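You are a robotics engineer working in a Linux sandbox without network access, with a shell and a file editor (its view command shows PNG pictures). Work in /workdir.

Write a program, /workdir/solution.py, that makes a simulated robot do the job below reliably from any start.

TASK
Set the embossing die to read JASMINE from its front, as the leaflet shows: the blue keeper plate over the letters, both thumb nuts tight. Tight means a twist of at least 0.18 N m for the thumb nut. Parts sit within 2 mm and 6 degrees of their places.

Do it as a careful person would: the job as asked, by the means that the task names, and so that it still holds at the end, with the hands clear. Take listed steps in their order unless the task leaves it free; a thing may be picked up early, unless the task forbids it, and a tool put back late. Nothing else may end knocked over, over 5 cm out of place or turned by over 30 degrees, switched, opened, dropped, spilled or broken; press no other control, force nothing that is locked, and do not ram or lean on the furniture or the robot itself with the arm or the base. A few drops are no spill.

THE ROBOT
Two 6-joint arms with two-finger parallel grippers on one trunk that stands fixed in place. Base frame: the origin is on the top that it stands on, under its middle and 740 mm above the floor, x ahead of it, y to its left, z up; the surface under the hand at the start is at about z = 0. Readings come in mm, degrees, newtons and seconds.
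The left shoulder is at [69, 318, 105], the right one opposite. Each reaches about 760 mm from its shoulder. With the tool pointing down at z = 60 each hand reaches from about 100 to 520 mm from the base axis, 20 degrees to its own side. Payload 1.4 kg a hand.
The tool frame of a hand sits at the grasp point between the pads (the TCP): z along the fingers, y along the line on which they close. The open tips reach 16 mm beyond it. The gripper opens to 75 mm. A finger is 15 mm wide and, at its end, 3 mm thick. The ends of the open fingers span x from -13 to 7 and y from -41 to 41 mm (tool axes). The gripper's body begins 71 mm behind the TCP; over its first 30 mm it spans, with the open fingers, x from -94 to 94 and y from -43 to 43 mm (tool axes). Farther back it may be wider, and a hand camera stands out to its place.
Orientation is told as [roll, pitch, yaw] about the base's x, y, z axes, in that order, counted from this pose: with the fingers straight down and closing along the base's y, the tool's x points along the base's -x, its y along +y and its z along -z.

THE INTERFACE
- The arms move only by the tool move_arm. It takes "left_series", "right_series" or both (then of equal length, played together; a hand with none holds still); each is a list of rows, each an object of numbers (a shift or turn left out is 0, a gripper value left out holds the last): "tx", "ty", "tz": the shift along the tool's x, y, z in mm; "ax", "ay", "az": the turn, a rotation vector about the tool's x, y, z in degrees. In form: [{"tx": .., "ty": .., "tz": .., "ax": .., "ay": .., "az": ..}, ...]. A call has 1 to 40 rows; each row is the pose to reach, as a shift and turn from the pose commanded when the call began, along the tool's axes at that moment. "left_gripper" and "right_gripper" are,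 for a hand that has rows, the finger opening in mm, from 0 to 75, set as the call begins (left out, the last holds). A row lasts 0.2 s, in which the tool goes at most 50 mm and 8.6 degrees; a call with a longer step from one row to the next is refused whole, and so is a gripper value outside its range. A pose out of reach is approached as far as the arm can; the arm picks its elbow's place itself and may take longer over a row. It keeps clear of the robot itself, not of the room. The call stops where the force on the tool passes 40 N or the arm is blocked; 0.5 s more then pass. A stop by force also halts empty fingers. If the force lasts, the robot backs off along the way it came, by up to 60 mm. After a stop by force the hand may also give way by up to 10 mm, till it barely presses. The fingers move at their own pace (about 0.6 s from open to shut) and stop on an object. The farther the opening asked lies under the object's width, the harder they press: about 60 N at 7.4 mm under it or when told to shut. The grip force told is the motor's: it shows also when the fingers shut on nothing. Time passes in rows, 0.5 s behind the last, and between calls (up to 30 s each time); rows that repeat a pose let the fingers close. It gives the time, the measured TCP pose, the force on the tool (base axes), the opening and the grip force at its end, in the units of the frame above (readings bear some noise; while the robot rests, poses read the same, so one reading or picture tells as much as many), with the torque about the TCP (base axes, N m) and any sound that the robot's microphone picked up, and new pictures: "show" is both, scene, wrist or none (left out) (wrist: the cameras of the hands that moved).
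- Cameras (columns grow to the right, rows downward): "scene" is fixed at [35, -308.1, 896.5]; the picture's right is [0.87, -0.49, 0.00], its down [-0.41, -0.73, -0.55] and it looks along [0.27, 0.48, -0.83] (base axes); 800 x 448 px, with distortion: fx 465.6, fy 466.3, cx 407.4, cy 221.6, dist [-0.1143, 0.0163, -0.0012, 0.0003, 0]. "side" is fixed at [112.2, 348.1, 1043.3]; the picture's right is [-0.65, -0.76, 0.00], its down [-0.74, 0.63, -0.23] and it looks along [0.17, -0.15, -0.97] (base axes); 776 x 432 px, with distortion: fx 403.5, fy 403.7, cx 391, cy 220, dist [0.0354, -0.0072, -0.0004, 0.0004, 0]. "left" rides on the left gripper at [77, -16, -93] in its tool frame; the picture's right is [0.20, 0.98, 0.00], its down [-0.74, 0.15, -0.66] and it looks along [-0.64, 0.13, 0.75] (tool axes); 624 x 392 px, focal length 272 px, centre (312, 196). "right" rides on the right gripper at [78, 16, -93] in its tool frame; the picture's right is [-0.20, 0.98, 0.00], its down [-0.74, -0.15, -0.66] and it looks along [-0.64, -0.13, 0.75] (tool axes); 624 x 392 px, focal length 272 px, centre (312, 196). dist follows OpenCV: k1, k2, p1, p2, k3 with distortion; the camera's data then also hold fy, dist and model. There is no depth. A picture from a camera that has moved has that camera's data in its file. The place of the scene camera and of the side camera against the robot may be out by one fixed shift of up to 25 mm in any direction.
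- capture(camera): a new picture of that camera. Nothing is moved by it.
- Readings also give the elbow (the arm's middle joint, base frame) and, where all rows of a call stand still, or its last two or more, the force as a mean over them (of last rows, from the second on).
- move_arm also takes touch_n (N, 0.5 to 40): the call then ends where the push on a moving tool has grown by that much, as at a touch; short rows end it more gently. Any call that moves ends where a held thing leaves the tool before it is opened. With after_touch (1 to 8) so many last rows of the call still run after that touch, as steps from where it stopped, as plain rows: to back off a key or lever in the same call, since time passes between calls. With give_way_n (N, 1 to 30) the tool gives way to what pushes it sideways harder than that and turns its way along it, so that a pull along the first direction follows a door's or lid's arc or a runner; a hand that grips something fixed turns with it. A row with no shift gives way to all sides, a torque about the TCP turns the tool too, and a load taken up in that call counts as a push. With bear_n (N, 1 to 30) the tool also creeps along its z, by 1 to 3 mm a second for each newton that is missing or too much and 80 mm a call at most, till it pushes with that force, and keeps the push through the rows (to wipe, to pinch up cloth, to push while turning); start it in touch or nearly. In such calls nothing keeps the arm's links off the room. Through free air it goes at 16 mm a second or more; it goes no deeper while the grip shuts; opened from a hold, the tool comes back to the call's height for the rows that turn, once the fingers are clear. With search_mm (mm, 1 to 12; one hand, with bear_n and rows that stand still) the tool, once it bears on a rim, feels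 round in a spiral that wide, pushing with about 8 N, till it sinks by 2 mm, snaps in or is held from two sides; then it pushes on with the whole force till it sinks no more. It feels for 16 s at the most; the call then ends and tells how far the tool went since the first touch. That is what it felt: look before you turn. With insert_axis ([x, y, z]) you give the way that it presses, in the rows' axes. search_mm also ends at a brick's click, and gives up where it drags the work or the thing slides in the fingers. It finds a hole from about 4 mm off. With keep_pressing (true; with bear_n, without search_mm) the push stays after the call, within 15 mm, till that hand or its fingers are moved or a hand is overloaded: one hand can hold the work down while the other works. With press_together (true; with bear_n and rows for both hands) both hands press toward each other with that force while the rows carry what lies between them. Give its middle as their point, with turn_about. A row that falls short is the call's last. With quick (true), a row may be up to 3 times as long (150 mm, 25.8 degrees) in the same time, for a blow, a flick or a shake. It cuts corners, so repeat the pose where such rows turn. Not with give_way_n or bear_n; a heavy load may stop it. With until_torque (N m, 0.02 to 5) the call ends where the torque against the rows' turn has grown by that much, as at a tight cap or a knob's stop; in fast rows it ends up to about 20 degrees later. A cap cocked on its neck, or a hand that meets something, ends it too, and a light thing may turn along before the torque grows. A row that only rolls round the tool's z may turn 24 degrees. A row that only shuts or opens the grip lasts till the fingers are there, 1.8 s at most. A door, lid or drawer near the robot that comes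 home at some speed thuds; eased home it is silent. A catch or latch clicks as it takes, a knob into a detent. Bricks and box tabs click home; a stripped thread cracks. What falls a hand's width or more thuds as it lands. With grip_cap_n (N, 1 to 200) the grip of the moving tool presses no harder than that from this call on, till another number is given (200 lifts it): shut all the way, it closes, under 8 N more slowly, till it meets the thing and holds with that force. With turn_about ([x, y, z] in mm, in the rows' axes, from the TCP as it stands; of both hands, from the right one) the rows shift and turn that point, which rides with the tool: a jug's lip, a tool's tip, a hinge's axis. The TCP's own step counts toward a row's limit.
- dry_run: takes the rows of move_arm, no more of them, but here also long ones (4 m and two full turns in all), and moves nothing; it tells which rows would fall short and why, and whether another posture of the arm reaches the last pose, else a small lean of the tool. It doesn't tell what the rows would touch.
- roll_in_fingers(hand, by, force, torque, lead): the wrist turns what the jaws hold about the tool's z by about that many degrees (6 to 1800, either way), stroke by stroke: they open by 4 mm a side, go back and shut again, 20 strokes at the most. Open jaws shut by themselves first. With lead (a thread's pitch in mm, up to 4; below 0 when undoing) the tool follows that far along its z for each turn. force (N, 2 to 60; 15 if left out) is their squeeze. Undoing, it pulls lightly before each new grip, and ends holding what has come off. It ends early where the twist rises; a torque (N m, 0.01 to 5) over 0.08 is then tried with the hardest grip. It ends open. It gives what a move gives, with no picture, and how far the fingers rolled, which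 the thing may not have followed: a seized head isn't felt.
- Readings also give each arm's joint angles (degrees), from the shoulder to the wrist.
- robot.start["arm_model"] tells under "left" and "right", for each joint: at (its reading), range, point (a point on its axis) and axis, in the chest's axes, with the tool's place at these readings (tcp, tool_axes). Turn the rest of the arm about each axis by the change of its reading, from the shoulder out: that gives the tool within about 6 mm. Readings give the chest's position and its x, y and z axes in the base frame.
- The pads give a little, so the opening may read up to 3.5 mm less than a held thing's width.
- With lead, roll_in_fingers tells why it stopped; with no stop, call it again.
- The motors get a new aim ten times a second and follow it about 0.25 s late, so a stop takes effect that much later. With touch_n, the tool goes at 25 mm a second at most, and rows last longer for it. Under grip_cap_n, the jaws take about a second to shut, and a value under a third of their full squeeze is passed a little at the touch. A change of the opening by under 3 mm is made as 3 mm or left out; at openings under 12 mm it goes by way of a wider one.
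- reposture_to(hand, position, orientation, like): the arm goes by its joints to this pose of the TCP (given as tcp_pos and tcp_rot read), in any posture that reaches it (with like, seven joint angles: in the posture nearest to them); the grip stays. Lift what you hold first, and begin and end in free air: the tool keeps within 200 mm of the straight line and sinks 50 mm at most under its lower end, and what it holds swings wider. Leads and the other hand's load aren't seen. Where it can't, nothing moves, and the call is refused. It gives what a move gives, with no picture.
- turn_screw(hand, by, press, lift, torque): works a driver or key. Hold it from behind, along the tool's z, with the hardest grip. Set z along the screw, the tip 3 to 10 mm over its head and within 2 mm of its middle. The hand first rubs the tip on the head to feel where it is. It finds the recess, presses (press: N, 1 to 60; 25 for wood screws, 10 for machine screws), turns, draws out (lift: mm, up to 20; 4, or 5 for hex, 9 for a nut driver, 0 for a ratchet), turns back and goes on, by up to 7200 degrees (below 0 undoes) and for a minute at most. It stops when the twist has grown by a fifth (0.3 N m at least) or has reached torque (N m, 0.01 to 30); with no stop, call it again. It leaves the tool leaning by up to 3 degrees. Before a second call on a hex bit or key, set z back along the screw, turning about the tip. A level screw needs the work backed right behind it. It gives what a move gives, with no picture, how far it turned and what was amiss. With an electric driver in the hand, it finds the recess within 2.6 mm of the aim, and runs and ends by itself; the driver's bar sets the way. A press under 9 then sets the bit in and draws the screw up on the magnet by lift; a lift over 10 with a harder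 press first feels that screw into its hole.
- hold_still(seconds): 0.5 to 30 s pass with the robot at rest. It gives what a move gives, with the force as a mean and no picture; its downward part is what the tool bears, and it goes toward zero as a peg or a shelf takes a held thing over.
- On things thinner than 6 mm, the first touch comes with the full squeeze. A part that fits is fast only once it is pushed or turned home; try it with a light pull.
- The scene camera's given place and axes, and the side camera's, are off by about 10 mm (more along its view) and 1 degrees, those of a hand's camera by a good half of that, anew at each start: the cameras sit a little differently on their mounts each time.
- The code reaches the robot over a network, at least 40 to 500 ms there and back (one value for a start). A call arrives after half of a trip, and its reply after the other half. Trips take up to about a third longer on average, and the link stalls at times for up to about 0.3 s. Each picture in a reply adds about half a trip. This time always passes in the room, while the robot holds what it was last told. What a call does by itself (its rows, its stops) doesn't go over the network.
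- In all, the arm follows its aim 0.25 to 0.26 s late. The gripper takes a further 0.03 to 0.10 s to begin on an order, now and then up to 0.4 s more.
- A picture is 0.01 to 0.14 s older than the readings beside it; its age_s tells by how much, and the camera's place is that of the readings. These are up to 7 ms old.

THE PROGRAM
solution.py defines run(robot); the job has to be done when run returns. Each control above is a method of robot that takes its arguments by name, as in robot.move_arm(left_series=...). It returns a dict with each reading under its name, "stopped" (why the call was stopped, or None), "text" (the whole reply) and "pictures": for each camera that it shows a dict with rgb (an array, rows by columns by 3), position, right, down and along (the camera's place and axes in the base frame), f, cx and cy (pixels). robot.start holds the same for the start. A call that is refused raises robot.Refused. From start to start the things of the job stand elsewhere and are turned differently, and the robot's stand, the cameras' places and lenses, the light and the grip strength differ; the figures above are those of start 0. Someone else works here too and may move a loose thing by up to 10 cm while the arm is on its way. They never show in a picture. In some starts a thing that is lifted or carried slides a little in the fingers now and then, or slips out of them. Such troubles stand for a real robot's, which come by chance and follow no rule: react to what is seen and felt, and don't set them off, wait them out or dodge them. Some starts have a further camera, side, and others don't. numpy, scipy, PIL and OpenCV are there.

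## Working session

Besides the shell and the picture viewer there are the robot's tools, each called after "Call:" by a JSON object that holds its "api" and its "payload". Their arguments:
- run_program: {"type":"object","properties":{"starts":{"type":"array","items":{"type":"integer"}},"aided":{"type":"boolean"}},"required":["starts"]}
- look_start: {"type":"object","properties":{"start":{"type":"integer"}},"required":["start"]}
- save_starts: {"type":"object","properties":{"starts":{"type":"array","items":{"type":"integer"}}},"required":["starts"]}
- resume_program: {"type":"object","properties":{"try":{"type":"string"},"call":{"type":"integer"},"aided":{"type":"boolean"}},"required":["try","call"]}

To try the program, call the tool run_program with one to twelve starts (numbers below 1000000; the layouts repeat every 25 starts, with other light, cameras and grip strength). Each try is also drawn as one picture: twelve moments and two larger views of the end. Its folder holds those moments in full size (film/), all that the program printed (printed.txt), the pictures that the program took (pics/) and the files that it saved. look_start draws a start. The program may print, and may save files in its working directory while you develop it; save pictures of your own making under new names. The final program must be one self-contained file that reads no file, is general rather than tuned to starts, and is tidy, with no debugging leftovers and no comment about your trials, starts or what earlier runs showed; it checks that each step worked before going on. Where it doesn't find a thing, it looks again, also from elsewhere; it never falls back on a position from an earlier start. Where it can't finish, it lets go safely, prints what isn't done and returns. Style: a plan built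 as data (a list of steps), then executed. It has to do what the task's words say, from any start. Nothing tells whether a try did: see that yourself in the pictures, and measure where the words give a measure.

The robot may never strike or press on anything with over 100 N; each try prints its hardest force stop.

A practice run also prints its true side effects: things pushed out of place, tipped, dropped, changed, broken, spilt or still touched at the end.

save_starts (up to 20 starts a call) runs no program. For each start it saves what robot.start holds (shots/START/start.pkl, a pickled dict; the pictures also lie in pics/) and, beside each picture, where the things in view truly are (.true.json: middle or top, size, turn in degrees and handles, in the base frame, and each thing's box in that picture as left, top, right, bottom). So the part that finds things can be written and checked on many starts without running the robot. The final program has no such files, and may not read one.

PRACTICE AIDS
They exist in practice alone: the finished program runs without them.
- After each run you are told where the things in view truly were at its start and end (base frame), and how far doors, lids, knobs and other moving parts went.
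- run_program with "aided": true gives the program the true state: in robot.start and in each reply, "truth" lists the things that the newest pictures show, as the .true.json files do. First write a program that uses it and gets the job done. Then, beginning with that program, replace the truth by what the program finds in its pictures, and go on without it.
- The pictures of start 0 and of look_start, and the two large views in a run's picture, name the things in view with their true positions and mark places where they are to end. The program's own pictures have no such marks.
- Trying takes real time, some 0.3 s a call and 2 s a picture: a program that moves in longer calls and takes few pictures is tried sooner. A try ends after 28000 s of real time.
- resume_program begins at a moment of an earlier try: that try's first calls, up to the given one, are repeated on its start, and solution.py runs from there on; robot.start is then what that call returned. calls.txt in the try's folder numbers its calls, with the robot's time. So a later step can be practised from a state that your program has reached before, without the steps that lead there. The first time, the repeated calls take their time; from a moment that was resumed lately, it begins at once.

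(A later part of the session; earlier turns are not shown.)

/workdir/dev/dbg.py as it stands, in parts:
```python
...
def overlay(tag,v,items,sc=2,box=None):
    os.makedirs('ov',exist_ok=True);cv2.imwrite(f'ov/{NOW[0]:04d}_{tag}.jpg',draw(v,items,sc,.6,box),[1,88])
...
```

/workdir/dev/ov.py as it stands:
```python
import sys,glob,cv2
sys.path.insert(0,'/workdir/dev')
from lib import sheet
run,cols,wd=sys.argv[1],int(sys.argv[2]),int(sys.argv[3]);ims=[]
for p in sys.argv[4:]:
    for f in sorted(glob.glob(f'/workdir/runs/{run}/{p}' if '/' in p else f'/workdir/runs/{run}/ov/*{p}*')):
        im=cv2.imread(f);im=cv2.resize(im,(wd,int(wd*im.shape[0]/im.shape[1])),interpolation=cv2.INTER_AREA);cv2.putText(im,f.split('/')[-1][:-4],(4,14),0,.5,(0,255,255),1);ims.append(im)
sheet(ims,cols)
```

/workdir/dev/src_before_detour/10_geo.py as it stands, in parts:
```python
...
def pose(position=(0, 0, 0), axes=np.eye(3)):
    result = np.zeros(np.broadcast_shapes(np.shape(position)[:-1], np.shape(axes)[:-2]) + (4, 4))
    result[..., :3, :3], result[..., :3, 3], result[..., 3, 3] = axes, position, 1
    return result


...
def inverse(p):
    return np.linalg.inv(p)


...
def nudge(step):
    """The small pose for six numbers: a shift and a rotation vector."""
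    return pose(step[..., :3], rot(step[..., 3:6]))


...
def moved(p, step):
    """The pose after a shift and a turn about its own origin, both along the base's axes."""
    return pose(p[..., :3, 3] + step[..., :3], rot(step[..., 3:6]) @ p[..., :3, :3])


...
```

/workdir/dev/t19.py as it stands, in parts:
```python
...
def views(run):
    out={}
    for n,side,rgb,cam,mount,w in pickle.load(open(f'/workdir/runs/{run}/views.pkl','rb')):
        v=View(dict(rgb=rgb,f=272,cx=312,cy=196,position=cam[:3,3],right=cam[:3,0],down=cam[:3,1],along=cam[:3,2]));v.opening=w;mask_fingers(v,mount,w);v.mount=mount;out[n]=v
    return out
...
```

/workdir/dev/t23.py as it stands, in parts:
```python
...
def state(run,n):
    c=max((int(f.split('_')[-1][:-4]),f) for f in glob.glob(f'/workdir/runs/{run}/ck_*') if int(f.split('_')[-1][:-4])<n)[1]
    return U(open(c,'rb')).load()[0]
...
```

```bash
cd /workdir; rm -f dev/m.png; python3 dev/ov.py 050_start46 2 640 0034_spot 0039_spot 0045_spot 0053_spot; cat src/36_fingers.py; grep -h "mount" runs/04[4-9]*/out.txt runs/050*/out.txt | cut -c1-100
```

```text
# A finger: tool axes, y counted outward from its pad.
FINGER_OUTER = np.array([(6.64, 2.81, 14.13), (6.87, 5.53, -2.5), (7.54, 6.8, -12.32), (8.39, 22.75, -52.81)])
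FINGER_BACK = np.array([(1.06, 0, 16.45), (-4.84, 0, 16.2), (-17.47, 0, 2.12), (-38.35, 1.29, -21.89),
                        (-53.33, 2.24, -38.79)])
FINGER_FRONT = np.array([(7.13, 0, 14.15), (8.11, 0.08, -0.23), (0.79, 1.27, -29.58), (0.38, 2.69, -58.04)])
FINGER_TIP = np.array([5.91, 1.0, 16.23])


def finger_shape(eye, view):
    parts = []
    for side in (-1, 1):
        inner = FINGER_BACK if side * eye[1] < view.opening / 2 else FINGER_FRONT
        samples = np.vstack([edge(a, b, (0, way, 0), step=2.0) for line, way in ((FINGER_OUTER, 1), (inner, -1))
                             for a, b in zip(line, line[1:])] + [[*FINGER_TIP, 0, 1, 0, -0.6, 0, 0.8, LIGHT, 3]])
        samples[:, 1] += view.opening / 2
        samples[:, [1, 4, 7]] *= side
        parts.append(samples)
    return np.vstack(parts)


def mask_fingers(view, mount, opening):
    """Strike the gripper's own pixels from a hand camera's view."""
    base = [(x, y, -66) for x in (9, -90) for y in (2, 24)]
    finger = np.vstack([FINGER_OUTER, FINGER_BACK, FINGER_FRONT, FINGER_TIP, base]) + (0, opening / 2, 0)
    body = [(x, y, z) for x in (-94, 14) for y in (-50, 50) for z in (-64, -95)]
    for points in (finger, finger * (1, -1, 1), body):
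        view.strike(view.pixels(apply(inverse(mount), points)))
    view.clear = cv2.erode(view.clear, np.ones((7, 7), np.uint8))
    view.clear[[0, 1, -2, -1]] = view.clear[:, [0, 1, -2, -1]] = 0


def find_mount(views, told):
    """The hand camera's true place on the tool, from the outline of the fingers."""
    across, along = np.arange(-22, 23, 1.5), np.arange(-30, 31, 3)
    shifts = np.stack(np.meshgrid(across, across, along), -1).reshape(-1, 3)
    score = 0
    for view in views[:2]:
        samples = placed(finger_shape(told[:3, 3], view)[::2], inverse(told))
        light = np.log(view.soft[..., :3].mean(2) + 10)
        outside, inside = (view.sample(light, view.pixels(samples[:, :3] + s * samples[:, 6:9] + shifts[:, None]))
                           for s in (1.5, -1.5))
        score = score + np.clip(outside - inside, -0.5, 0.5).sum(1)
    for view in views:
        view.camera = told
    lever = np.eye(6)
    lever[:3, 3:] = np.radians(np.cross(np.eye(3), told[:3, 3]).T)
    prior = lever.T @ np.diag(1 / np.array([10, 10, 10, 0.6, 0.6, 0.6]) ** 2) @ lever
    result = fit(views, finger_shape, pose(told[:3, :3] @ shifts[np.argmax(score)]), prior, (7, 6, 5, 4, 3, 2, 2))
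    return inverse(result.pose) @ told, result.share


[11|28s] mount 0.72 [-1.62  3.   -1.58 -0.08 -0.41 -0.13]
[30|88s] mount 0.81 [-1.65  4.7   1.53  0.89  0.27  0.16]
[11|21s] mount 0.8 [-4.31  4.1  -5.08  0.06  0.4   0.34]
[42|75s] mount 0.75 [ 3.64 -3.37 -3.58 -0.51 -0.18 -0.92]
[312|843s] STOPPED move_arm stopped in row 36 (left hand): the torque grew by the amount asked; the 
[312|843s] play 37 None stopped in row 36 (left hand): the torque grew by the amount asked; the comm
[318|851s] STOPPED move_arm stopped in row 3 (left hand): the torque grew by the amount asked; the c
[318|851s] play 20 None stopped in row 3 (left hand): the torque grew by the amount asked; the comma
[323|857s] STOPPED move_arm stopped in row 4 (left hand): the torque grew by the amount asked; the c
[323|857s] play 20 None stopped in row 4 (left hand): the torque grew by the amount asked; the comma
[11|28s] mount 0.7 [-3.86  2.25  7.18 -0.52 -0.18  0.08]
[30|80s] mount 0.71 [ 3.92 -0.42 -0.33  0.43  0.6   0.15]
[399|1120s] STOPPED move_arm stopped in row 12 (left hand): the torque grew by the amount asked; the
[399|1120s] play 34 None stopped in row 12 (left hand): the torque grew by the amount asked; the com
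[405|1128s] STOPPED move_arm stopped in row 3 (left hand): the torque grew by the amount asked; the 
[405|1128s] play 16 None stopped in row 3 (left hand): the torque grew by the amount asked; the comm
[410|1133s] STOPPED move_arm stopped in row 3 (left hand): the torque grew by the amount asked; the 
[410|1133s] play 16 None stopped in row 3 (left hand): the torque grew by the amount asked; the comm
[535|1517s] STOPPED move_arm stopped in row 5 (left hand): the torque grew by the amount asked; the 
[535|1517s] play 19 None stopped in row 5 (left hand): the torque grew by the amount asked; the comm
[541|1526s] STOPPED move_arm stopped in row 6 (left hand): the torque grew by the amount asked; the 
[541|1526s] play 16 None stopped in row 6 (left hand): the torque grew by the amount asked; the comm
[546|1532s] STOPPED move_arm stopped in row 3 (left hand): the torque grew by the amount asked; the 
[546|1532s] play 16 None stopped in row 3 (left hand): the torque grew by the amount asked; the comm
[11|28s] mount 0.77 [ 0.81  4.   -8.07 -0.4   0.19  0.06]
[30|87s] mount 0.64 [ 2.23  2.73  4.97  0.24 -0.44  0.75]
[349|1027s] STOPPED move_arm stopped in row 9 (right hand): the torque grew by the amount asked; the
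[349|1027s] play 34 None stopped in row 9 (right hand): the torque grew by the amount asked; the com
[355|1036s] STOPPED move_arm stopped in row 5 (right hand): the torque grew by the amount asked; the
[355|1036s] play 16 None stopped in row 5 (right hand): the torque grew by the amount asked; the com
[360|1043s] STOPPED move_arm stopped in row 3 (right hand): the torque grew by the amount asked; the
[360|1043s] play 16 None stopped in row 3 (right hand): the torque grew by the amount asked; the com
[504|1486s] STOPPED move_arm stopped in row 13 (left hand): the torque grew by the amount asked; the
[504|1486s] play 17 None stopped in row 13 (left hand): the torque grew by the amount asked; the com
[510|1495s] STOPPED move_arm stopped in row 3 (left hand): the torque grew by the amount asked; the 
[510|1495s] play 20 None stopped in row 3 (left hand): the torque grew by the amount asked; the comm
[515|1501s] STOPPED move_arm stopped in row 3 (left hand): the torque grew by the amount asked; the 
[515|1501s] play 20 None stopped in row 3 (left hand): the torque grew by the amount asked; the comm
[11|27s] mount 0.83 [ 0.06 -3.24 -3.77 -1.3  -0.19  0.2 ]
[30|80s] mount 0.7 [-0.76  4.73  4.33 -0.07 -0.16 -0.27]
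[377|1007s] STOPPED move_arm stopped in row 12 (right hand): the torque grew by the amount asked; th
[377|1007s] play 34 None stopped in row 12 (right hand): the torque grew by the amount asked; the co
[383|1014s] STOPPED move_arm stopped in row 3 (right hand): the torque grew by the amount asked; the
[383|1014s] play 16 None stopped in row 3 (right hand): the torque grew by the amount asked; the com
[388|1020s] STOPPED move_arm stopped in row 3 (right hand): the torque grew by the amount asked; the
[388|1020s] play 16 None stopped in row 3 (right hand): the torque grew by the amount asked; the com
[570|1507s] STOPPED move_arm stopped in row 13 (right hand): the torque grew by the amount asked; th
[570|1507s] play 14 None stopped in row 13 (right hand): the torque grew by the amount asked; the co
[576|1515s] STOPPED move_arm stopped in row 3 (right hand): the torque grew by the amount asked; the
[576|1515s] play 18 None stopped in row 3 (right hand): the torque grew by the amount asked; the com
[581|1521s] STOPPED move_arm stopped in row 3 (right hand): the torque grew by the amount asked; the
[581|1521s] play 18 None stopped in row 3 (right hand): the torque grew by the amount asked; the com
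[11|21s] mount 0.8 [ -0.8    1.27 -11.23   0.16   0.78   0.59]
[33|77s] mount 0.63 [-0.42 -5.42 -2.   -0.5  -0.11 -0.47]
[318|833s] STOPPED move_arm stopped in row 11 (left hand): the torque grew by the amount asked; the 
[318|833s] play 34 None stopped in row 11 (left hand): the torque grew by the amount asked; the comm
[324|840s] STOPPED move_arm stopped in row 4 (left hand): the torque grew by the amount asked; the c
[324|840s] play 16 None stopped in row 4 (left hand): the torque grew by the amount asked; the comma
[329|846s] STOPPED move_arm stopped in row 3 (left hand): the torque grew by the amount asked; the c
[329|846s] play 16 None stopped in row 3 (left hand): the torque grew by the amount asked; the comma
[400|1113s] STOPPED move_arm stopped in row 8 (left hand): the torque grew by the amount asked; the 
[400|1113s] play 19 None stopped in row 8 (left hand): the torque grew by the amount asked; the comm
[405|1120s] STOPPED move_arm stopped in row 3 (left hand): the torque grew by the amount asked; the 
[405|1120s] play 19 None stopped in row 3 (left hand): the torque grew by the amount asked; the comm
[11|29s] mount 0.74 [-1.61  3.   -1.58 -0.08 -0.41 -0.13]
[30|90s] mount 0.81 [-1.62  4.73  1.43  0.91  0.27  0.17]
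[321|912s] STOPPED move_arm stopped in row 5 (right hand): the torque grew by the amount asked; the 
[321|912s] play 34 None stopped in row 5 (right hand): the torque grew by the amount asked; the comm
[340|979s] STOPPED move_arm stopped in row 14 (right hand): the torque grew by the amount asked; the
[340|979s] play 34 None stopped in row 14 (right hand): the torque grew by the amount asked; the com
[348|991s] STOPPED move_arm stopped in row 6 (right hand): the torque grew by the amount asked; the 
[348|991s] play 16 None stopped in row 6 (right hand): the torque grew by the amount asked; the comm
[353|999s] STOPPED move_arm stopped in row 6 (right hand): the torque grew by the amount asked; the 
[353|999s] play 16 None stopped in row 6 (right hand): the torque grew by the amount asked; the comm
[592|1621s] STOPPED move_arm stopped in row 7 (left hand): the torque grew by the amount asked; the 
[592|1621s] play 19 None stopped in row 7 (left hand): the torque grew by the amount asked; the comm
[614|1685s] STOPPED move_arm stopped in row 10 (left hand): the torque grew by the amount asked; the
[614|1685s] play 19 None stopped in row 10 (left hand): the torque grew by the amount asked; the com
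[642|1769s] STOPPED move_arm stopped in row 19 (left hand): the torque grew by the amount asked; the
[642|1769s] play 19 None stopped in row 19 (left hand): the torque grew by the amount asked; the com
[650|1781s] STOPPED move_arm stopped in row 3 (left hand): the torque grew by the amount asked; the 
[650|1781s] play 22 None stopped in row 3 (left hand): the torque grew by the amount asked; the comm
[655|1787s] STOPPED move_arm stopped in row 3 (left hand): the torque grew by the amount asked; the 
[655|1787s] play 22 None stopped in row 3 (left hand): the torque grew by the amount asked; the comm
[11|30s] mount 0.79 [-0.88 -0.82 -2.06 -0.74  0.69  0.36]
[30|84s] mount 0.73 [-1.3   3.56  0.58  0.99  0.26  0.69]
[359|983s] STOPPED move_arm stopped in row 12 (left hand): the torque grew by the amount asked; the 
[359|983s] play 34 None stopped in row 12 (left hand): the torque grew by the amount asked; the comm
[367|994s] STOPPED move_arm stopped in row 4 (left hand): the torque grew by the amount asked; the c
[367|994s] play 16 None stopped in row 4 (left hand): the torque grew by the amount asked; the comma
[372|1001s] STOPPED move_arm stopped in row 3 (left hand): the torque grew by the amount asked; the 
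[372|1001s] play 16 None stopped in row 3 (left hand): the torque grew by the amount asked; the comm
[527|1455s] STOPPED move_arm stopped in row 13 (left hand): the torque grew by the amount asked; the
[527|1455s] play 19 None stopped in row 13 (left hand): the torque grew by the amount asked; the com
[535|1466s] STOPPED move_arm stopped in row 3 (left hand): the torque grew by the amount asked; the 
[535|1466s] play 21 None stopped in row 3 (left hand): the torque grew by the amount asked; the comm
[540|1471s] STOPPED move_arm stopped in row 3 (left hand): the torque grew by the amount asked; the 
[540|1471s] play 21 None stopped in row 3 (left hand): the torque grew by the amount asked; the comm
[11|30s] mount 0.71 [ 2.96 -3.22 -4.23 -0.59  0.25 -0.73]
[37|92s] mount 0.8 [-4.67  3.89 -5.48 -0.12  0.55  0.42]
[11|25s] mount 0.8 [-4.25  1.18  7.01  0.02  0.69 -0.01]
[30|86s] mount 0.66 [ 0.28 -5.79 -9.28  0.18  0.32  0.06]
[296|864s] STOPPED move_arm stopped in row 4 (left hand): the torque grew by the amount asked; the c
[296|864s] play 35 None stopped in row 4 (left hand): the torque grew by the amount asked; the comma
[304|877s] STOPPED move_arm stopped in row 3 (left hand): the torque grew by the amount asked; the c
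[304|877s] play 16 None stopped in row 3 (left hand): the torque grew by the amount asked; the comma
[309|884s] STOPPED move_arm stopped in row 3 (left hand): the torque grew by the amount asked; the c
[309|884s] play 16 None stopped in row 3 (left hand): the torque grew by the amount asked; the comma
[391|1218s] STOPPED move_arm stopped in row 4 (left hand): the torque grew by the amount asked; the 
[391|1218s] play 35 None stopped in row 4 (left hand): the torque grew by the amount asked; the comm
[399|1231s] STOPPED move_arm stopped in row 4 (left hand): the torque grew by the amount asked; the 
[399|1231s] play 16 None stopped in row 4 (left hand): the torque grew by the amount asked; the comm
[404|1239s] STOPPED move_arm stopped in row 4 (left hand): the torque grew by the amount asked; the 
[404|1239s] play 16 None stopped in row 4 (left hand): the torque grew by the amount asked; the comm
[11|21s] mount 0.87 [ 5.47  2.36 -8.28  0.69  0.71  0.46]
[30|75s] mount 0.71 [-5.21 -1.01 -5.32 -0.76 -0.49  0.02]
[747|1675s] STOPPED move_arm stopped in row 12 (left hand): the torque grew by the amount asked; the
[747|1675s] play 34 None stopped in row 12 (left hand): the torque grew by the amount asked; the com
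[755|1686s] STOPPED move_arm stopped in row 3 (left hand): the torque grew by the amount asked; the 
[755|1686s] play 16 None stopped in row 3 (left hand): the torque grew by the amount asked; the comm
[760|1691s] STOPPED move_arm stopped in row 3 (left hand): the torque grew by the amount asked; the 
[760|1691s] play 16 None stopped in row 3 (left hand): the torque grew by the amount asked; the comm
[836|1988s] STOPPED move_arm stopped in row 3 (left hand): the torque grew by the amount asked; the 
[836|1988s] play 35 None stopped in row 3 (left hand): the torque grew by the amount asked; the comm
[844|1998s] STOPPED move_arm stopped in row 3 (left hand): the torque grew by the amount asked; the 
[844|1998s] play 19 None stopped in row 3 (left hand): the torque grew by the amount asked; the comm
[849|2004s] STOPPED move_arm stopped in row 3 (left hand): the torque grew by the amount asked; the 
[849|2004s] play 19 None stopped in row 3 (left hand): the torque grew by the amount asked; the comm
[11|26s] mount 0.78 [  3.49   3.71 -12.62  -0.91  -0.09  -0.15]
[30|82s] mount 0.73 [0.47 3.68 0.48 0.68 0.26 1.15]
[371|1058s] STOPPED move_arm stopped in row 28 (right hand): the torque grew by the amount asked; th
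[371|1058s] play 28 None stopped in row 28 (right hand): the torque grew by the amount asked; the co
[379|1073s] STOPPED move_arm stopped in row 7 (right hand): the torque grew by the amount asked; the
< truncated lines 185-223 >
...6|1273s] play 32 None stopped in row 8 (right hand): the torque grew by the amount asked; the com
[434|1286s] STOPPED move_arm stopped in row 3 (right hand): the torque grew by the amount asked; the
[434|1286s] play 16 None stopped in row 3 (right hand): the torque grew by the amount asked; the com
[439|1292s] STOPPED move_arm stopped in row 3 (right hand): the torque grew by the amount asked; the
[439|1292s] play 16 None stopped in row 3 (right hand): the torque grew by the amount asked; the com
[616|1789s] STOPPED move_arm stopped in row 9 (right hand): the torque grew by the amount asked; the
[616|1789s] play 12 None stopped in row 9 (right hand): the torque grew by the amount asked; the com
[624|1802s] STOPPED move_arm stopped in row 3 (right hand): the torque grew by the amount asked; the
[624|1802s] play 19 None stopped in row 3 (right hand): the torque grew by the amount asked; the com
[629|1809s] STOPPED move_arm stopped in row 3 (right hand): the torque grew by the amount asked; the
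[629|1809s] play 19 None stopped in row 3 (right hand): the torque grew by the amount asked; the com
[11|22s] mount 0.86 [ 6.19  2.86 -7.35  0.72  0.37  0.69]
[32|78s] mount 0.68 [-5.2  -0.98 -5.24 -0.74 -0.51  0.02]
[501|1297s] STOPPED move_arm stopped in row 11 (left hand): the torque grew by the amount asked; the
[501|1297s] play 34 None stopped in row 11 (left hand): the torque grew by the amount asked; the com
[509|1308s] STOPPED move_arm stopped in row 3 (left hand): the torque grew by the amount asked; the 
[509|1308s] play 16 None stopped in row 3 (left hand): the torque grew by the amount asked; the comm
[514|1314s] STOPPED move_arm stopped in row 3 (left hand): the torque grew by the amount asked; the 
[514|1314s] play 16 None stopped in row 3 (left hand): the torque grew by the amount asked; the comm
[596|1613s] STOPPED move_arm stopped in row 3 (left hand): the torque grew by the amount asked; the 
[596|1613s] play 35 None stopped in row 3 (left hand): the torque grew by the amount asked; the comm
[604|1624s] STOPPED move_arm stopped in row 3 (left hand): the torque grew by the amount asked; the 
[604|1624s] play 19 None stopped in row 3 (left hand): the torque grew by the amount asked; the comm
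[609|1630s] STOPPED move_arm stopped in row 4 (left hand): the torque grew by the amount asked; the 
[609|1630s] play 19 None stopped in row 4 (left hand): the torque grew by the amount asked; the comm
[11|22s] mount 0.81 [ 0.53  5.53 -2.21 -0.15  0.27  1.11]
[32|80s] mount 0.69 [ 2.43 -0.58 -3.12 -0.24  0.94  0.14]
[462|1238s] STOPPED move_arm stopped in row 10 (left hand): the torque grew by the amount asked; the
[462|1238s] play 34 None stopped in row 10 (left hand): the torque grew by the amount asked; the com
[470|1249s] STOPPED move_arm stopped in row 3 (left hand): the torque grew by the amount asked; the 
[470|1249s] play 16 None stopped in row 3 (left hand): the torque grew by the amount asked; the comm
[475|1255s] STOPPED move_arm stopped in row 3 (left hand): the torque grew by the amount asked; the 
[475|1255s] play 16 None stopped in row 3 (left hand): the torque grew by the amount asked; the comm
[561|1562s] STOPPED move_arm stopped in row 3 (left hand): the torque grew by the amount asked; the 
[561|1562s] play 35 None stopped in row 3 (left hand): the torque grew by the amount asked; the comm
[569|1573s] STOPPED move_arm stopped in row 4 (left hand): the torque grew by the amount asked; the 
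[569|1573s] play 18 None stopped in row 4 (left hand): the torque grew by the amount asked; the comm
[574|1579s] STOPPED move_arm stopped in row 4 (left hand): the torque grew by the amount asked; the 
[574|1579s] play 18 None stopped in row 4 (left hand): the torque grew by the amount asked; the comm
[11|28s] mount 0.67 [-4.86 -4.03  3.46 -0.74 -0.5  -0.47]
[35|92s] mount 0.75 [-7.23  5.38  2.78  0.82  0.35  0.36]
[409|1131s] STOPPED move_arm stopped in row 30 (right hand): the torque grew by the amount asked; th
[409|1131s] play 32 None stopped in row 30 (right hand): the torque grew by the amount asked; the co
[417|1143s] STOPPED move_arm stopped in row 3 (right hand): the torque grew by the amount asked; the
[417|1143s] play 24 None stopped in row 3 (right hand): the torque grew by the amount asked; the com
[422|1148s] STOPPED move_arm stopped in row 3 (right hand): the torque grew by the amount asked; the
[422|1148s] play 24 None stopped in row 3 (right hand): the torque grew by the amount asked; the com
[475|1282s] STOPPED move_arm stopped in row 14 (right hand): the torque grew by the amount asked; th
[475|1282s] play 16 None stopped in row 14 (right hand): the torque grew by the amount asked; the co
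[505|1364s] STOPPED move_arm stopped in row 13 (right hand): the torque grew by the amount asked; th
[505|1364s] play 15 None stopped in row 13 (right hand): the torque grew by the amount asked; the co
[610|1666s] STOPPED move_arm stopped in row 13 (right hand): the torque grew by the amount asked; th
[610|1666s] play 17 None stopped in row 13 (right hand): the torque grew by the amount asked; the co
[615|1674s] STOPPED move_arm stopped in row 5 (right hand): the torque grew by the amount asked; the
[615|1674s] play 17 None stopped in row 5 (right hand): the torque grew by the amount asked; the com
[13|33s] mount 0.68 [-9.07 -4.63  5.46 -0.81  0.04 -0.26]
[413|1083s] STOPPED move_arm stopped in row 30 (right hand): the torque grew by the amount asked; th
[413|1083s] play 33 None stopped in row 30 (right hand): the torque grew by the amount asked; the co
[421|1095s] STOPPED move_arm stopped in row 6 (right hand): the torque grew by the amount asked; the
[421|1095s] play 24 None stopped in row 6 (right hand): the torque grew by the amount asked; the com
[426|1100s] STOPPED move_arm stopped in row 4 (right hand): the torque grew by the amount asked; the
[426|1100s] play 24 None stopped in row 4 (right hand): the torque grew by the amount asked; the com
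[485|1250s] STOPPED move_arm stopped in row 19 (right hand): the torque grew by the amount asked; th
[485|1250s] play 19 None stopped in row 19 (right hand): the torque grew by the amount asked; the co
[518|1349s] STOPPED move_arm stopped in row 11 (right hand): the torque grew by the amount asked; th
[518|1349s] play 18 None stopped in row 11 (right hand): the torque grew by the amount asked; the co
[593|1582s] STOPPED move_arm stopped in row 9 (right hand): the torque grew by the amount asked; the
[593|1582s] play 19 None stopped in row 9 (right hand): the torque grew by the amount asked; the com
[601|1592s] STOPPED move_arm stopped in row 3 (right hand): the torque grew by the amount asked; the
[601|1592s] play 16 None stopped in row 3 (right hand): the torque grew by the amount asked; the com
[606|1597s] STOPPED move_arm stopped in row 3 (right hand): the torque grew by the amount asked; the
[606|1597s] play 16 None stopped in row 3 (right hand): the torque grew by the amount asked; the com
[11|20s] mount 0.74 [-2.58  4.88 -3.12  0.48 -0.16  0.47]
[32|76s] mount 0.73 [ 2.47 -4.82 -4.59 -0.57  0.2  -0.43]
[287|753s] STOPPED move_arm stopped in row 2 (left hand): the torque grew by the amount asked; the c
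[287|753s] play 35 None stopped in row 2 (left hand): the torque grew by the amount asked; the comma
[295|763s] STOPPED move_arm stopped in row 4 (left hand): the torque grew by the amount asked; the c
[295|763s] play 20 None stopped in row 4 (left hand): the torque grew by the amount asked; the comma
[300|768s] STOPPED move_arm stopped in row 4 (left hand): the torque grew by the amount asked; the c
[300|768s] play 20 None stopped in row 4 (left hand): the torque grew by the amount asked; the comma
[373|1050s] STOPPED move_arm stopped in row 4 (left hand): the torque grew by the amount asked; the 
[373|1050s] play 35 None stopped in row 4 (left hand): the torque grew by the amount asked; the comm
[381|1061s] STOPPED move_arm stopped in row 6 (left hand): the torque grew by the amount asked; the 
[381|1061s] play 18 None stopped in row 6 (left hand): the torque grew by the amount asked; the comm
[386|1068s] STOPPED move_arm stopped in row 6 (left hand): the torque grew by the amount asked; the 
[386|1068s] play 18 None stopped in row 6 (left hand): the torque grew by the amount asked; the comm
[11|26s] mount 0.72 [-3.22 -3.06 12.45  0.17  0.04 -0.8 ]
[35|98s] mount 0.72 [-7.46  4.52  9.2   0.63  0.56  0.3 ]
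[402|1247s] STOPPED move_arm stopped in row 29 (right hand): the torque grew by the amount asked; th
[402|1247s] play 33 None stopped in row 29 (right hand): the torque grew by the amount asked; the co
[410|1262s] STOPPED move_arm stopped in row 5 (right hand): the torque grew by the amount asked; the
[410|1262s] play 24 None stopped in row 5 (right hand): the torque grew by the amount asked; the com
[415|1269s] STOPPED move_arm stopped in row 3 (right hand): the torque grew by the amount asked; the
[415|1269s] play 24 None stopped in row 3 (right hand): the torque grew by the amount asked; the com
[591|1842s] STOPPED move_arm stopped in row 10 (right hand): the torque grew by the amount asked; th
[591|1842s] play 16 None stopped in row 10 (right hand): the torque grew by the amount asked; the co
[600|1860s] STOPPED move_arm stopped in row 3 (right hand): the torque grew by the amount asked; the
[600|1860s] play 19 None stopped in row 3 (right hand): the torque grew by the amount asked; the com
[605|1868s] STOPPED move_arm stopped in row 3 (right hand): the torque grew by the amount asked; the
[605|1868s] play 19 None stopped in row 3 (right hand): the torque grew by the amount asked; the com
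[11|24s] mount 0.82 [-10.21   4.73   9.02   0.63  -0.2    0.57]
[32|90s] mount 0.73 [-3.65 -5.72  4.71 -0.53 -0.28 -0.5 ]
[317|916s] STOPPED move_arm stopped in row 3 (left hand): the torque grew by the amount asked; the c
[317|916s] play 35 None stopped in row 3 (left hand): the torque grew by the amount asked; the comma
[325|928s] STOPPED move_arm stopped in row 3 (left hand): the torque grew by the amount asked; the c
[325|928s] play 19 None stopped in row 3 (left hand): the torque grew by the amount asked; the comma
[330|935s] STOPPED move_arm stopped in row 3 (left hand): the torque grew by the amount asked; the c
[330|935s] play 19 None stopped in row 3 (left hand): the torque grew by the amount asked; the comma
[415|1262s] STOPPED move_arm stopped in row 13 (left hand): the torque grew by the amount asked; the
[415|1262s] play 34 None stopped in row 13 (left hand): the torque grew by the amount asked; the com
[423|1276s] STOPPED move_arm stopped in row 4 (left hand): the torque grew by the amount asked; the 
[423|1276s] play 16 None stopped in row 4 (left hand): the torque grew by the amount asked; the comm
[428|1283s] STOPPED move_arm stopped in row 4 (left hand): the torque grew by the amount asked; the 
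[428|1283s] play 16 None stopped in row 4 (left hand): the torque grew by the amount asked; the comm
[11|25s] mount 0.8 [-3.89  0.53  0.36  0.42  0.6   0.11]
[32|93s] mount 0.67 [-3.36 -3.56 -0.8  -0.75  0.84 -0.84]
[311|913s] STOPPED move_arm stopped in row 14 (left hand): the torque grew by the amount asked; the 
[311|913s] play 19 None stopped in row 14 (left hand): the torque grew by the amount asked; the comm
[316|921s] STOPPED move_arm stopped in row 3 (left hand): the torque grew by the amount asked; the c
[316|921s] play 19 None stopped in row 3 (left hand): the torque grew by the amount asked; the comma
[400|1250s] STOPPED move_arm stopped in row 11 (left hand): the torque grew by the amount asked; the
[400|1250s] play 34 None stopped in row 11 (left hand): the torque grew by the amount asked; the com
[408|1264s] STOPPED move_arm stopped in row 7 (left hand): the torque grew by the amount asked; the 
[408|1264s] play 16 None stopped in row 7 (left hand): the torque grew by the amount asked; the comm
[413|1273s] STOPPED move_arm stopped in row 5 (left hand): the torque grew by the amount asked; the 
[413|1273s] play 16 None stopped in row 5 (left hand): the torque grew by the amount asked; the comm
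[11|22s] mount 0.8 [-0.19  5.61  1.54  0.62 -0.02  0.52]
[32|82s] mount 0.67 [-8.24 -0.23  6.28 -0.54  0.92 -0.04]
[340|876s] STOPPED move_arm stopped in row 11 (left hand): the torque grew by the amount asked; the 
[340|876s] play 34 None stopped in row 11 (left hand): the torque grew by the amount asked; the comm
[348|889s] STOPPED move_arm stopped in row 10 (left hand): the torque grew by the amount asked; the 
[348|889s] play 16 None stopped in row 10 (left hand): the torque grew by the amount asked; the comm
[353|894s] STOPPED move_arm stopped in row 3 (left hand): the torque grew by the amount asked; the c
[353|894s] play 16 None stopped in row 3 (left hand): the torque grew by the amount asked; the comma
[436|1180s] STOPPED move_arm stopped in row 3 (left hand): the torque grew by the amount asked; the 
[436|1180s] play 35 None stopped in row 3 (left hand): the torque grew by the amount asked; the comm
[444|1191s] STOPPED move_arm stopped in row 4 (left hand): the torque grew by the amount asked; the 
[444|1191s] play 18 None stopped in row 4 (left hand): the torque grew by the amount asked; the comm
[449|1196s] STOPPED move_arm stopped in row 3 (left hand): the torque grew by the amount asked; the 
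[449|1196s] play 18 None stopped in row 3 (left hand): the torque grew by the amount asked; the comm
[11|23s] mount 0.79 [ 6.45 -4.26 -7.19 -0.02  0.42  0.38]
[30|87s] mount 0.68 [ 2.24 -4.42 -3.79 -0.72  0.72 -0.5 ]
[421|1094s] STOPPED move_arm stopped in row 28 (left hand): the torque grew by the amount asked; the
[421|1094s] play 34 None stopped in row 28 (left hand): the torque grew by the amount asked; the com
[437|1147s] STOPPED move_arm stopped in row 18 (left hand): the torque grew by the amount asked; the
[437|1147s] play 34 None stopped in row 18 (left hand): the torque grew by the amount asked; the com
[445|1158s] STOPPED move_arm stopped in row 3 (left hand): the torque grew by the amount asked; the 
[445|1158s] play 16 None stopped in row 3 (left hand): the torque grew by the amount asked; the comm
[450|1164s] STOPPED move_arm stopped in row 3 (left hand): the torque grew by the amount asked; the 
[450|1164s] play 16 None stopped in row 3 (left hand): the torque grew by the amount asked; the comm
[526|1464s] STOPPED move_arm stopped in row 3 (left hand): the torque grew by the amount asked; the 
[526|1464s] play 35 None stopped in row 3 (left hand): the torque grew by the amount asked; the comm
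[534|1475s] STOPPED move_arm stopped in row 4 (left hand): the torque grew by the amount asked; the 
[534|1475s] play 18 None stopped in row 4 (left hand): the torque grew by the amount asked; the comm
[539|1481s] STOPPED move_arm stopped in row 4 (left hand): the torque grew by the amount asked; the 
[539|1481s] play 18 None stopped in row 4 (left hand): the torque grew by the amount asked; the comm
```

View /workdir/dev/m.png

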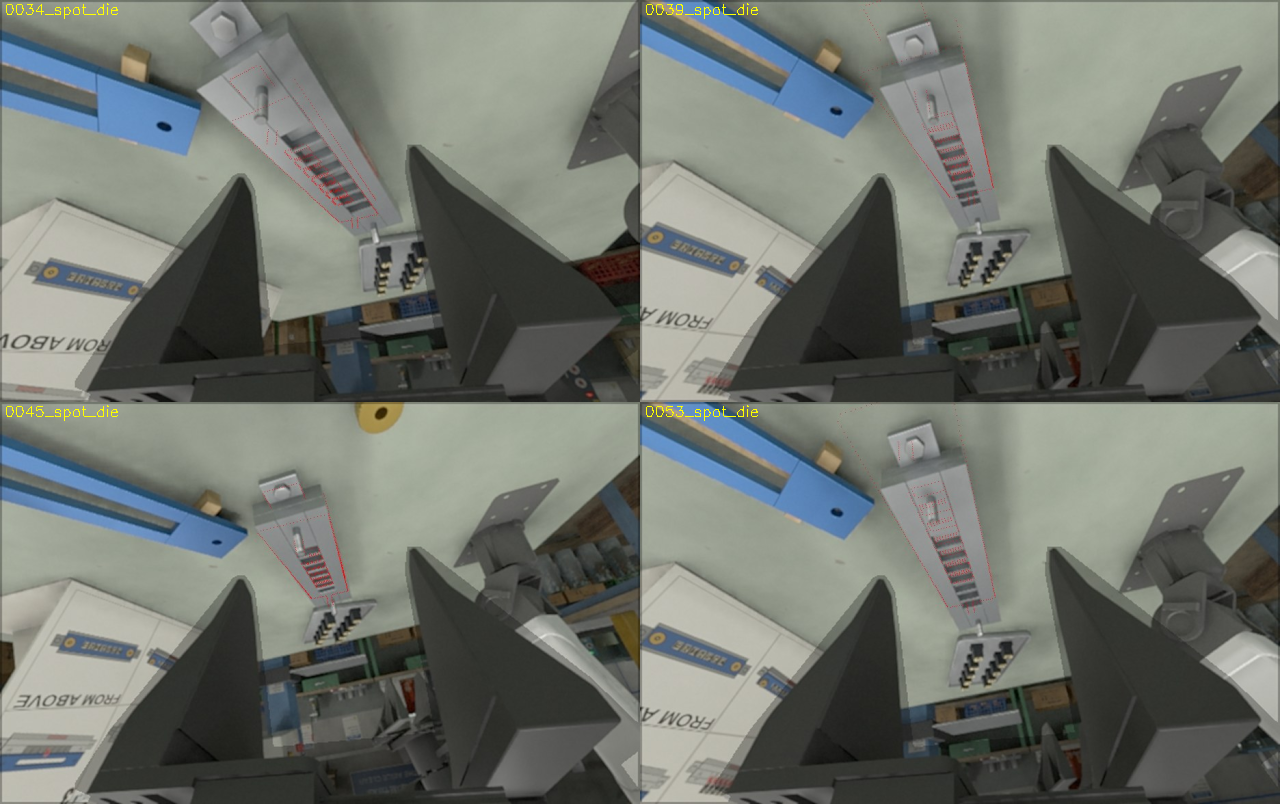

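```bash
cd /workdir; for r in 044 046 047 049 050; do python3 dev/sumry.py $r | sed -E 's/\|[0-9]+ (parts).*//' | cut -c1-100; done; cat dev/t23.py | head -20; sed -n 60,141p src/32_edges.py
```

```text
044_start26 2552s  |0 front |41 nuts 
044_start41 1026s  |0 front |53 nuts 
044_start52 1544s  |0 front |41 nuts? 
044_start55 1516s  |0 front |41 nuts 
044_start58 1529s  |0 front |41 nuts 
044_start69 1130s  |0 front |44 nuts 
046_start26 1800s  |0 front |41 nuts 
046_start35 1485s  |0 front |41 nuts 
046_start41 222s  |0 front |48 nuts 
046_start47 1247s  |0 front |41 nuts 
047_start31 2012s  |0 front? |43 nuts 
047_start32 1718s  |0 front |41 nuts 
047_start38 1068s  |0 front |41 nuts 
047_start41 1133s  |0 front |47 nuts 
047_start42 1818s  |0 front |41 nuts 
049_start31 1637s  |0 front? |48 nuts 
049_start36 1587s  |0 front |46 nuts 
049_start37 1684s  |0 front |49 nuts 
049_start40 1607s  |0 front |28 nuts 
049_start43 1075s  |0 front |46 nuts 
050_start45 1878s  |0 front |50 nuts 
050_start46 1292s  |0 front????????? |53 nuts 
050_start49 1281s  |0 front |46 nuts 
050_start61 1204s  |0 front |46 nuts 
050_start73 1489s  |0 front |49 nuts 
from t20 import *
import re
def dieviews(run):
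    return [(int(m[1]),m[2]) for m in re.finditer(r'^\[(\d+)\|\d+s\] die (\w)',open(f'/workdir/runs/{run}/out.txt').read(),re.M)]
def state(run,n):
    c=max((int(f.split('_')[-1][:-4]),f) for f in glob.glob(f'/workdir/runs/{run}/ck_*') if int(f.split('_')[-1][:-4])<n)[1]
    return U(open(c,'rb')).load()[0]
if __name__=='__main__':
  for run,lo,hi in(('034_start0',60,460),('034_start3',170,430)):
    V=views(run);print(run)
    for n,s in dieviews(run):
        if not lo<n<hi:continue
        b,step=state(run,n);v=V[n];h=b.hands[s=='r'];tool=v.camera@inverse(v.mount);D=b.die.pose
        parts=[p for p in b.things if p.seat is not None and p.kind!='nut']
        k='block' if 'set' in step else 'plate' if 'plate' in step else 'nut'
        hold={'block':flat(0,0,0),'plate':0,'nut':0}
        # approximate held part as a hider
        H=[]
        if k=='plate':H=[Thing('plate',flat(*apply(tool,TIP)-(0,0,4),yaw_of(D)))]
        elif k=='block':H=[Thing('block',flat(*apply(tool,TIP)-(0,0,15),yaw_of(D)),1)]
    lines = at[:, None] + offsets[None, :, None] * normals[:, None]
    colours = sum(view.sample(view.soft, lines + shift * along[:, None]) for shift in (-1.5, -0.5, 0.5, 1.5)) / 4
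    cues = samples[:, 9].astype(int)
    profiles = (colours * CUES[cues][:, None]).sum(-1)
    slopes = (profiles[:, 2:] - profiles[:, :-2]) / (colours[..., :3].mean((1, 2))[:, None] + 25)
    slopes[cues == ANY] = np.abs(slopes[cues == ANY])
    offsets = offsets[2:-2]
    before, middle, after = slopes[:, :-2], slopes[:, 1:-1], slopes[:, 2:]
    peaks = np.where((middle >= before) & (middle > after), np.maximum(middle, 0), 0)
    pick = np.argmax(np.sqrt(peaks) * np.exp(-0.5 * (offsets / reach) ** 2), 1)
    rows = np.arange(len(pick))
    a, b, c = before[rows, pick], middle[rows, pick], after[rows, pick]
    distance = offsets[pick] + 0.25 * np.clip((a - c) / np.minimum(a - 2 * b + c, -1e-9), -1, 1)
    return at + normals * distance[:, None], normals, peaks[rows, pick], lengths


def edge_strength(view, samples, shifts):
    """How plainly edge samples in the base frame show after each of these shifts."""
    at = samples[:, :3] + shifts[:, None]
    high, low = (view.sample(view.soft, view.project(at + s * samples[:, 6:9])) for s in (1.3, -1.3))
    rise = ((high - low) * CUES[samples[:, 9].astype(int)]).sum(-1) / (high + low + 50)[..., :3].mean(-1)
    rise = np.where(samples[:, 9] == ANY, np.abs(rise), rise)
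    return ((np.clip(10 * rise, -1, 1) - 0.3) * samples[:, 10] * view.looks("clear", at)).sum(1)


def placed(samples, p):
    result = samples.copy()
    result[:, :3] = apply(p, samples[:, :3])
    result[:, 3:6], result[:, 6:9] = samples[:, 3:6] @ p[:3, :3].T, samples[:, 6:9] @ p[:3, :3].T
    return result


class Fit:
    """A fitted pose with its information matrix (shift and turn about its origin, base axes),
    the share of edge samples that agree, and their number."""

    def __init__(self, where, information, share, count):
        self.pose, self.information, self.share, self.count = where, information, share, count

    def merit(self):
        return self.count * (2 - 1 / max(self.share, 0.05)) if self.count else -np.inf


def fit(views, shape, guess, spread, reaches=(7, 5, 3.5, 2.5, 2), hidden=None, noise=0.5, start=(0, 0, 0)):
    """Move a shape onto its edges in the views, starting at a point of its guessed pose. shape(eye, view) gives
    the edge samples seen from eye, spread tells how far off the guess may be, hidden(points, eye) what is hidden."""
    prior = np.diag(1 / np.asarray(spread, float) ** 2) if np.ndim(spread) == 1 else spread
    where, information, agree = guess @ pose(start), np.zeros((6, 6)), np.zeros(0)
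    for reach in reaches:
        found = []
        for view in views:
            eye = view.camera[:3, 3]
            samples = shape(apply(inverse(where), eye), view)
            points = apply(where, samples[:, :3])
            keep = view.looks("clear", points) > 0.99
            if hidden is not None:
                keep &= ~hidden(points, eye)
            if keep.sum() > 3:
                samples = samples[keep]
                targets, normals, plain, lengths = seek_edges(view, placed(samples, inverse(view.camera) @ where), reach)
                found.append((view, samples[:, :3], targets, normals, samples[:, 10] * ramp(plain, 0.012, 0.06), lengths))
        if not found:
            break
        weights, lengths = (np.concatenate([f[k] for f in found]) for k in (4, 5))
        for _ in range(4):
            misses, slopes = [], []
            for view, points, targets, across, _, _ in found:
                points = apply(where, points)
                at = view.project(points)
                misses.append(((targets - at) * across).sum(1))
                slope = np.stack([((view.project(points + 0.01 * axis) - at) * across).sum(1) * 100
                                  for axis in np.eye(3)], 1)
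                slopes.append(np.c_[slope, np.radians(np.cross(points - where[:3, 3], slope))])
            misses, slopes = np.concatenate(misses), np.vstack(slopes)
            trust = weights * np.minimum(lengths / 1.5, 1.5) / (1 + (misses / (0.1 + 0.22 * reach)) ** 2) ** 1.5 / noise ** 2
            information = slopes.T @ (slopes * trust[:, None])
            step = np.linalg.solve(information + prior, slopes.T @ (trust * misses) + prior @ gap(where, guess))
            where = moved(where, step)
        agree = (np.abs(misses) < 0.8) & (weights > 0.1)
    return Fit(where, information, float(agree.mean()) if len(agree) else 0.0, int(agree.sum()))
```

```bash
cd /workdir/dev; cat > t68.py <<'E'
from t23 import *
np.set_printoptions(precision=1,suppress=True,linewidth=200)
run='050_start46';V=views(run);b,_=state(run,60);D=b.die.pose
for n in (34,36,39,41,43,45,48,50,53):
    v=V[n];tool=v.camera@inverse(v.mount);t0=time.time()
    G=[moved(v.camera,np.zeros(6))@nudge(np.array([0,0,0,a,c,0]))@inverse(v.camera)@D for a in(-6,-3,0,3,6) for c in(-3,0,3)]
    spread=np.array([15,15,12,4,4,4]);F=[fit([v],die_shape,g,spread,(14,10,8,7,5,3.5,2.5,2),None,.5) for g in G]
    f=max(F,key=Fit.merit)
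    G=[f.pose@pose((x,0,0)) for x in(-40,-20,-10,0,10,20,40)]
    f2=max((fit([v],die_shape,g,spread,(8,7,5,3.5,2.5,2),None,.5) for g in G),key=Fit.merit)
    print(n,' '.join(f'{x.share:.1f}' for x in F),f'{f2.share:.2f}/{f2.count}',gap(D,f2.pose),f'{time.time()-t0:.1f}')
    if n==53:overlay('t68',v,[(die_shape,f2.pose),(die_shape,D)],1.5)
E
python3 t68.py; grep -n "def overlay" -A14 dbg.py; grep -n "def vantages" -A22 ../src/60_grasp.py
```

```text
34 0.2 0.4 0.7 0.4 0.4 0.1 0.2 0.1 0.1 0.2 0.1 0.2 0.1 0.2 0.1 0.80/566 [ 2.  30.4 33.3  6.  -3.5  2.1] 1.4
36 0.3 0.4 0.6 0.2 0.3 0.2 0.2 0.1 0.1 0.2 0.2 0.1 0.2 0.1 0.0 0.80/449 [-3.5 28.9 41.3  5.8 -3.   0.5] 1.4
39 0.4 0.6 0.2 0.3 0.3 0.1 0.2 0.2 0.1 0.2 0.2 0.1 0.2 0.1 0.1 0.78/484 [ 6.3 30.3 34.2  5.8 -4.2  2.1] 1.3
41 0.4 0.5 0.4 0.2 0.2 0.2 0.2 0.2 0.2 0.2 0.1 0.1 0.1 0.1 0.0 0.79/504 [ 0.2 30.8 46.6  6.  -3.7  1. ] 1.4
43 0.5 0.6 0.6 0.3 0.2 0.2 0.2 0.2 0.2 0.1 0.2 0.1 0.1 0.0 0.0 0.81/532 [-0.7 33.1 50.6  6.  -3.5  1. ] 1.3
45 0.4 0.6 0.4 0.3 0.2 0.1 0.2 0.1 0.1 0.2 0.1 0.2 0.2 0.1 0.1 0.72/432 [ 8.1 25.6 39.6  4.9 -5.3  1.9] 1.2
48 0.4 0.4 0.7 0.4 0.3 0.1 0.2 0.1 0.1 0.2 0.1 0.1 0.1 0.1 0.1 0.80/577 [ 3.2 30.8 33.4  6.2 -3.8  2. ] 1.4
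50 0.3 0.4 0.6 0.1 0.3 0.3 0.2 0.2 0.1 0.2 0.2 0.1 0.2 0.2 0.1 0.81/449 [-3.9 29.4 41.5  5.9 -3.   0.7] 1.4
53 0.4 0.6 0.3 0.2 0.3 0.1 0.3 0.3 0.1 0.2 0.2 0.1 0.2 0.1 0.0 0.79/488 [ 6.4 30.7 34.3  5.8 -4.2  2.1] 1.3
22:def overlay(tag,v,items,sc=2,box=None):
23-    os.makedirs('ov',exist_ok=True);cv2.imwrite(f'ov/{NOW[0]:04d}_{tag}.jpg',draw(v,items,sc,.6,box),[1,88])
24-def tt(name):
25-    t=TRUTH.get(name);return t and (t['centre'],t['yaw'],t['tilt'],t['foot_top_z'])
26-def extra(res): return ' | '.join(l for l in res['text'].split('\n') if l and not l.startswith(('left_','right_','chest','t:')))[:400]
27-def save(): pickle.dump(LOG,open('log.pkl','wb'));say('real',time.time()-T0,'cpu',time.process_time())
28-STATE=[]
29-_note=lib.Hand.note
30-def note(s,reply):
31-    _note(s,reply);STATE.append((NOW[0],s.side,s.command,s.reading,s.anchored,reply.get(s.side+'_mean force'),s.force,s.torque,s.width))
32-lib.Hand.note=note
33-def save(): pickle.dump((LOG,STATE),open('log.pkl','wb'));say('real',time.time()-T0,'cpu',time.process_time())
34-class _P(pickle.Pickler):
35-    def persistent_id(s,o): return 'robot' if isinstance(o,Spy) else None
36-def checkpoint(w,name):
90:def vantages(hand, point, distances, steepness=0.3):
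91-    """Tool poses from which the hand's camera has the point in view, best first, with their costs."""
92-    spots = [apply(hand.mount, distance * np.array(ray))
93-             for distance in distances for ray in ((0, -0.24, 0.97), (0, 0, 1))]
94-    axes = np.array([facing(yaw, tilt) for yaw in range(0, 360, 15) for tilt in (-15, 0, 12, 24, 36, 46)])
95-    tools = np.concatenate([pose(point - axes @ spot, axes) for spot in spots])
96-    joints, eyes = hand.aim(tools), (tools @ hand.mount)[:, :3, 3]
97-    leeway, away = hand.leeway(joints), np.linalg.norm(eyes - point, axis=1)
98-    steep = (eyes[:, 2] - point[2]) / away
99-    keep = (leeway > 5) & (steep > steepness) & (tools[:, 2, 3] > 65)
100-    if keep.any():
101-        keep[keep] = hand.room(joints[keep], 75, alone=True) > 10 + 7 * hand.doubt
102-    for thing in hand.things:
103-        if thing.kind in ("leaflet", "stand") and keep.any():
104-            keep[keep] = ~thing.hides(eyes[keep], point)
105-    costs = (4 / leeway + 2.5 * (1 - steep) + away / 150 + np.abs(joints - hand.joints).max(1) / 200)[keep]
106-    return tools[keep][np.argsort(costs)], np.sort(costs)
107-
108-Traceback (most recent call last):
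  File "/workdir/dev/t68.py", line 12, in <module>
    if n==53:overlay('t68',v,[(die_shape,f2.pose),(die_shape,D)],1.5)
             ^^^^^^^
NameError: name 'overlay' is not defined
```

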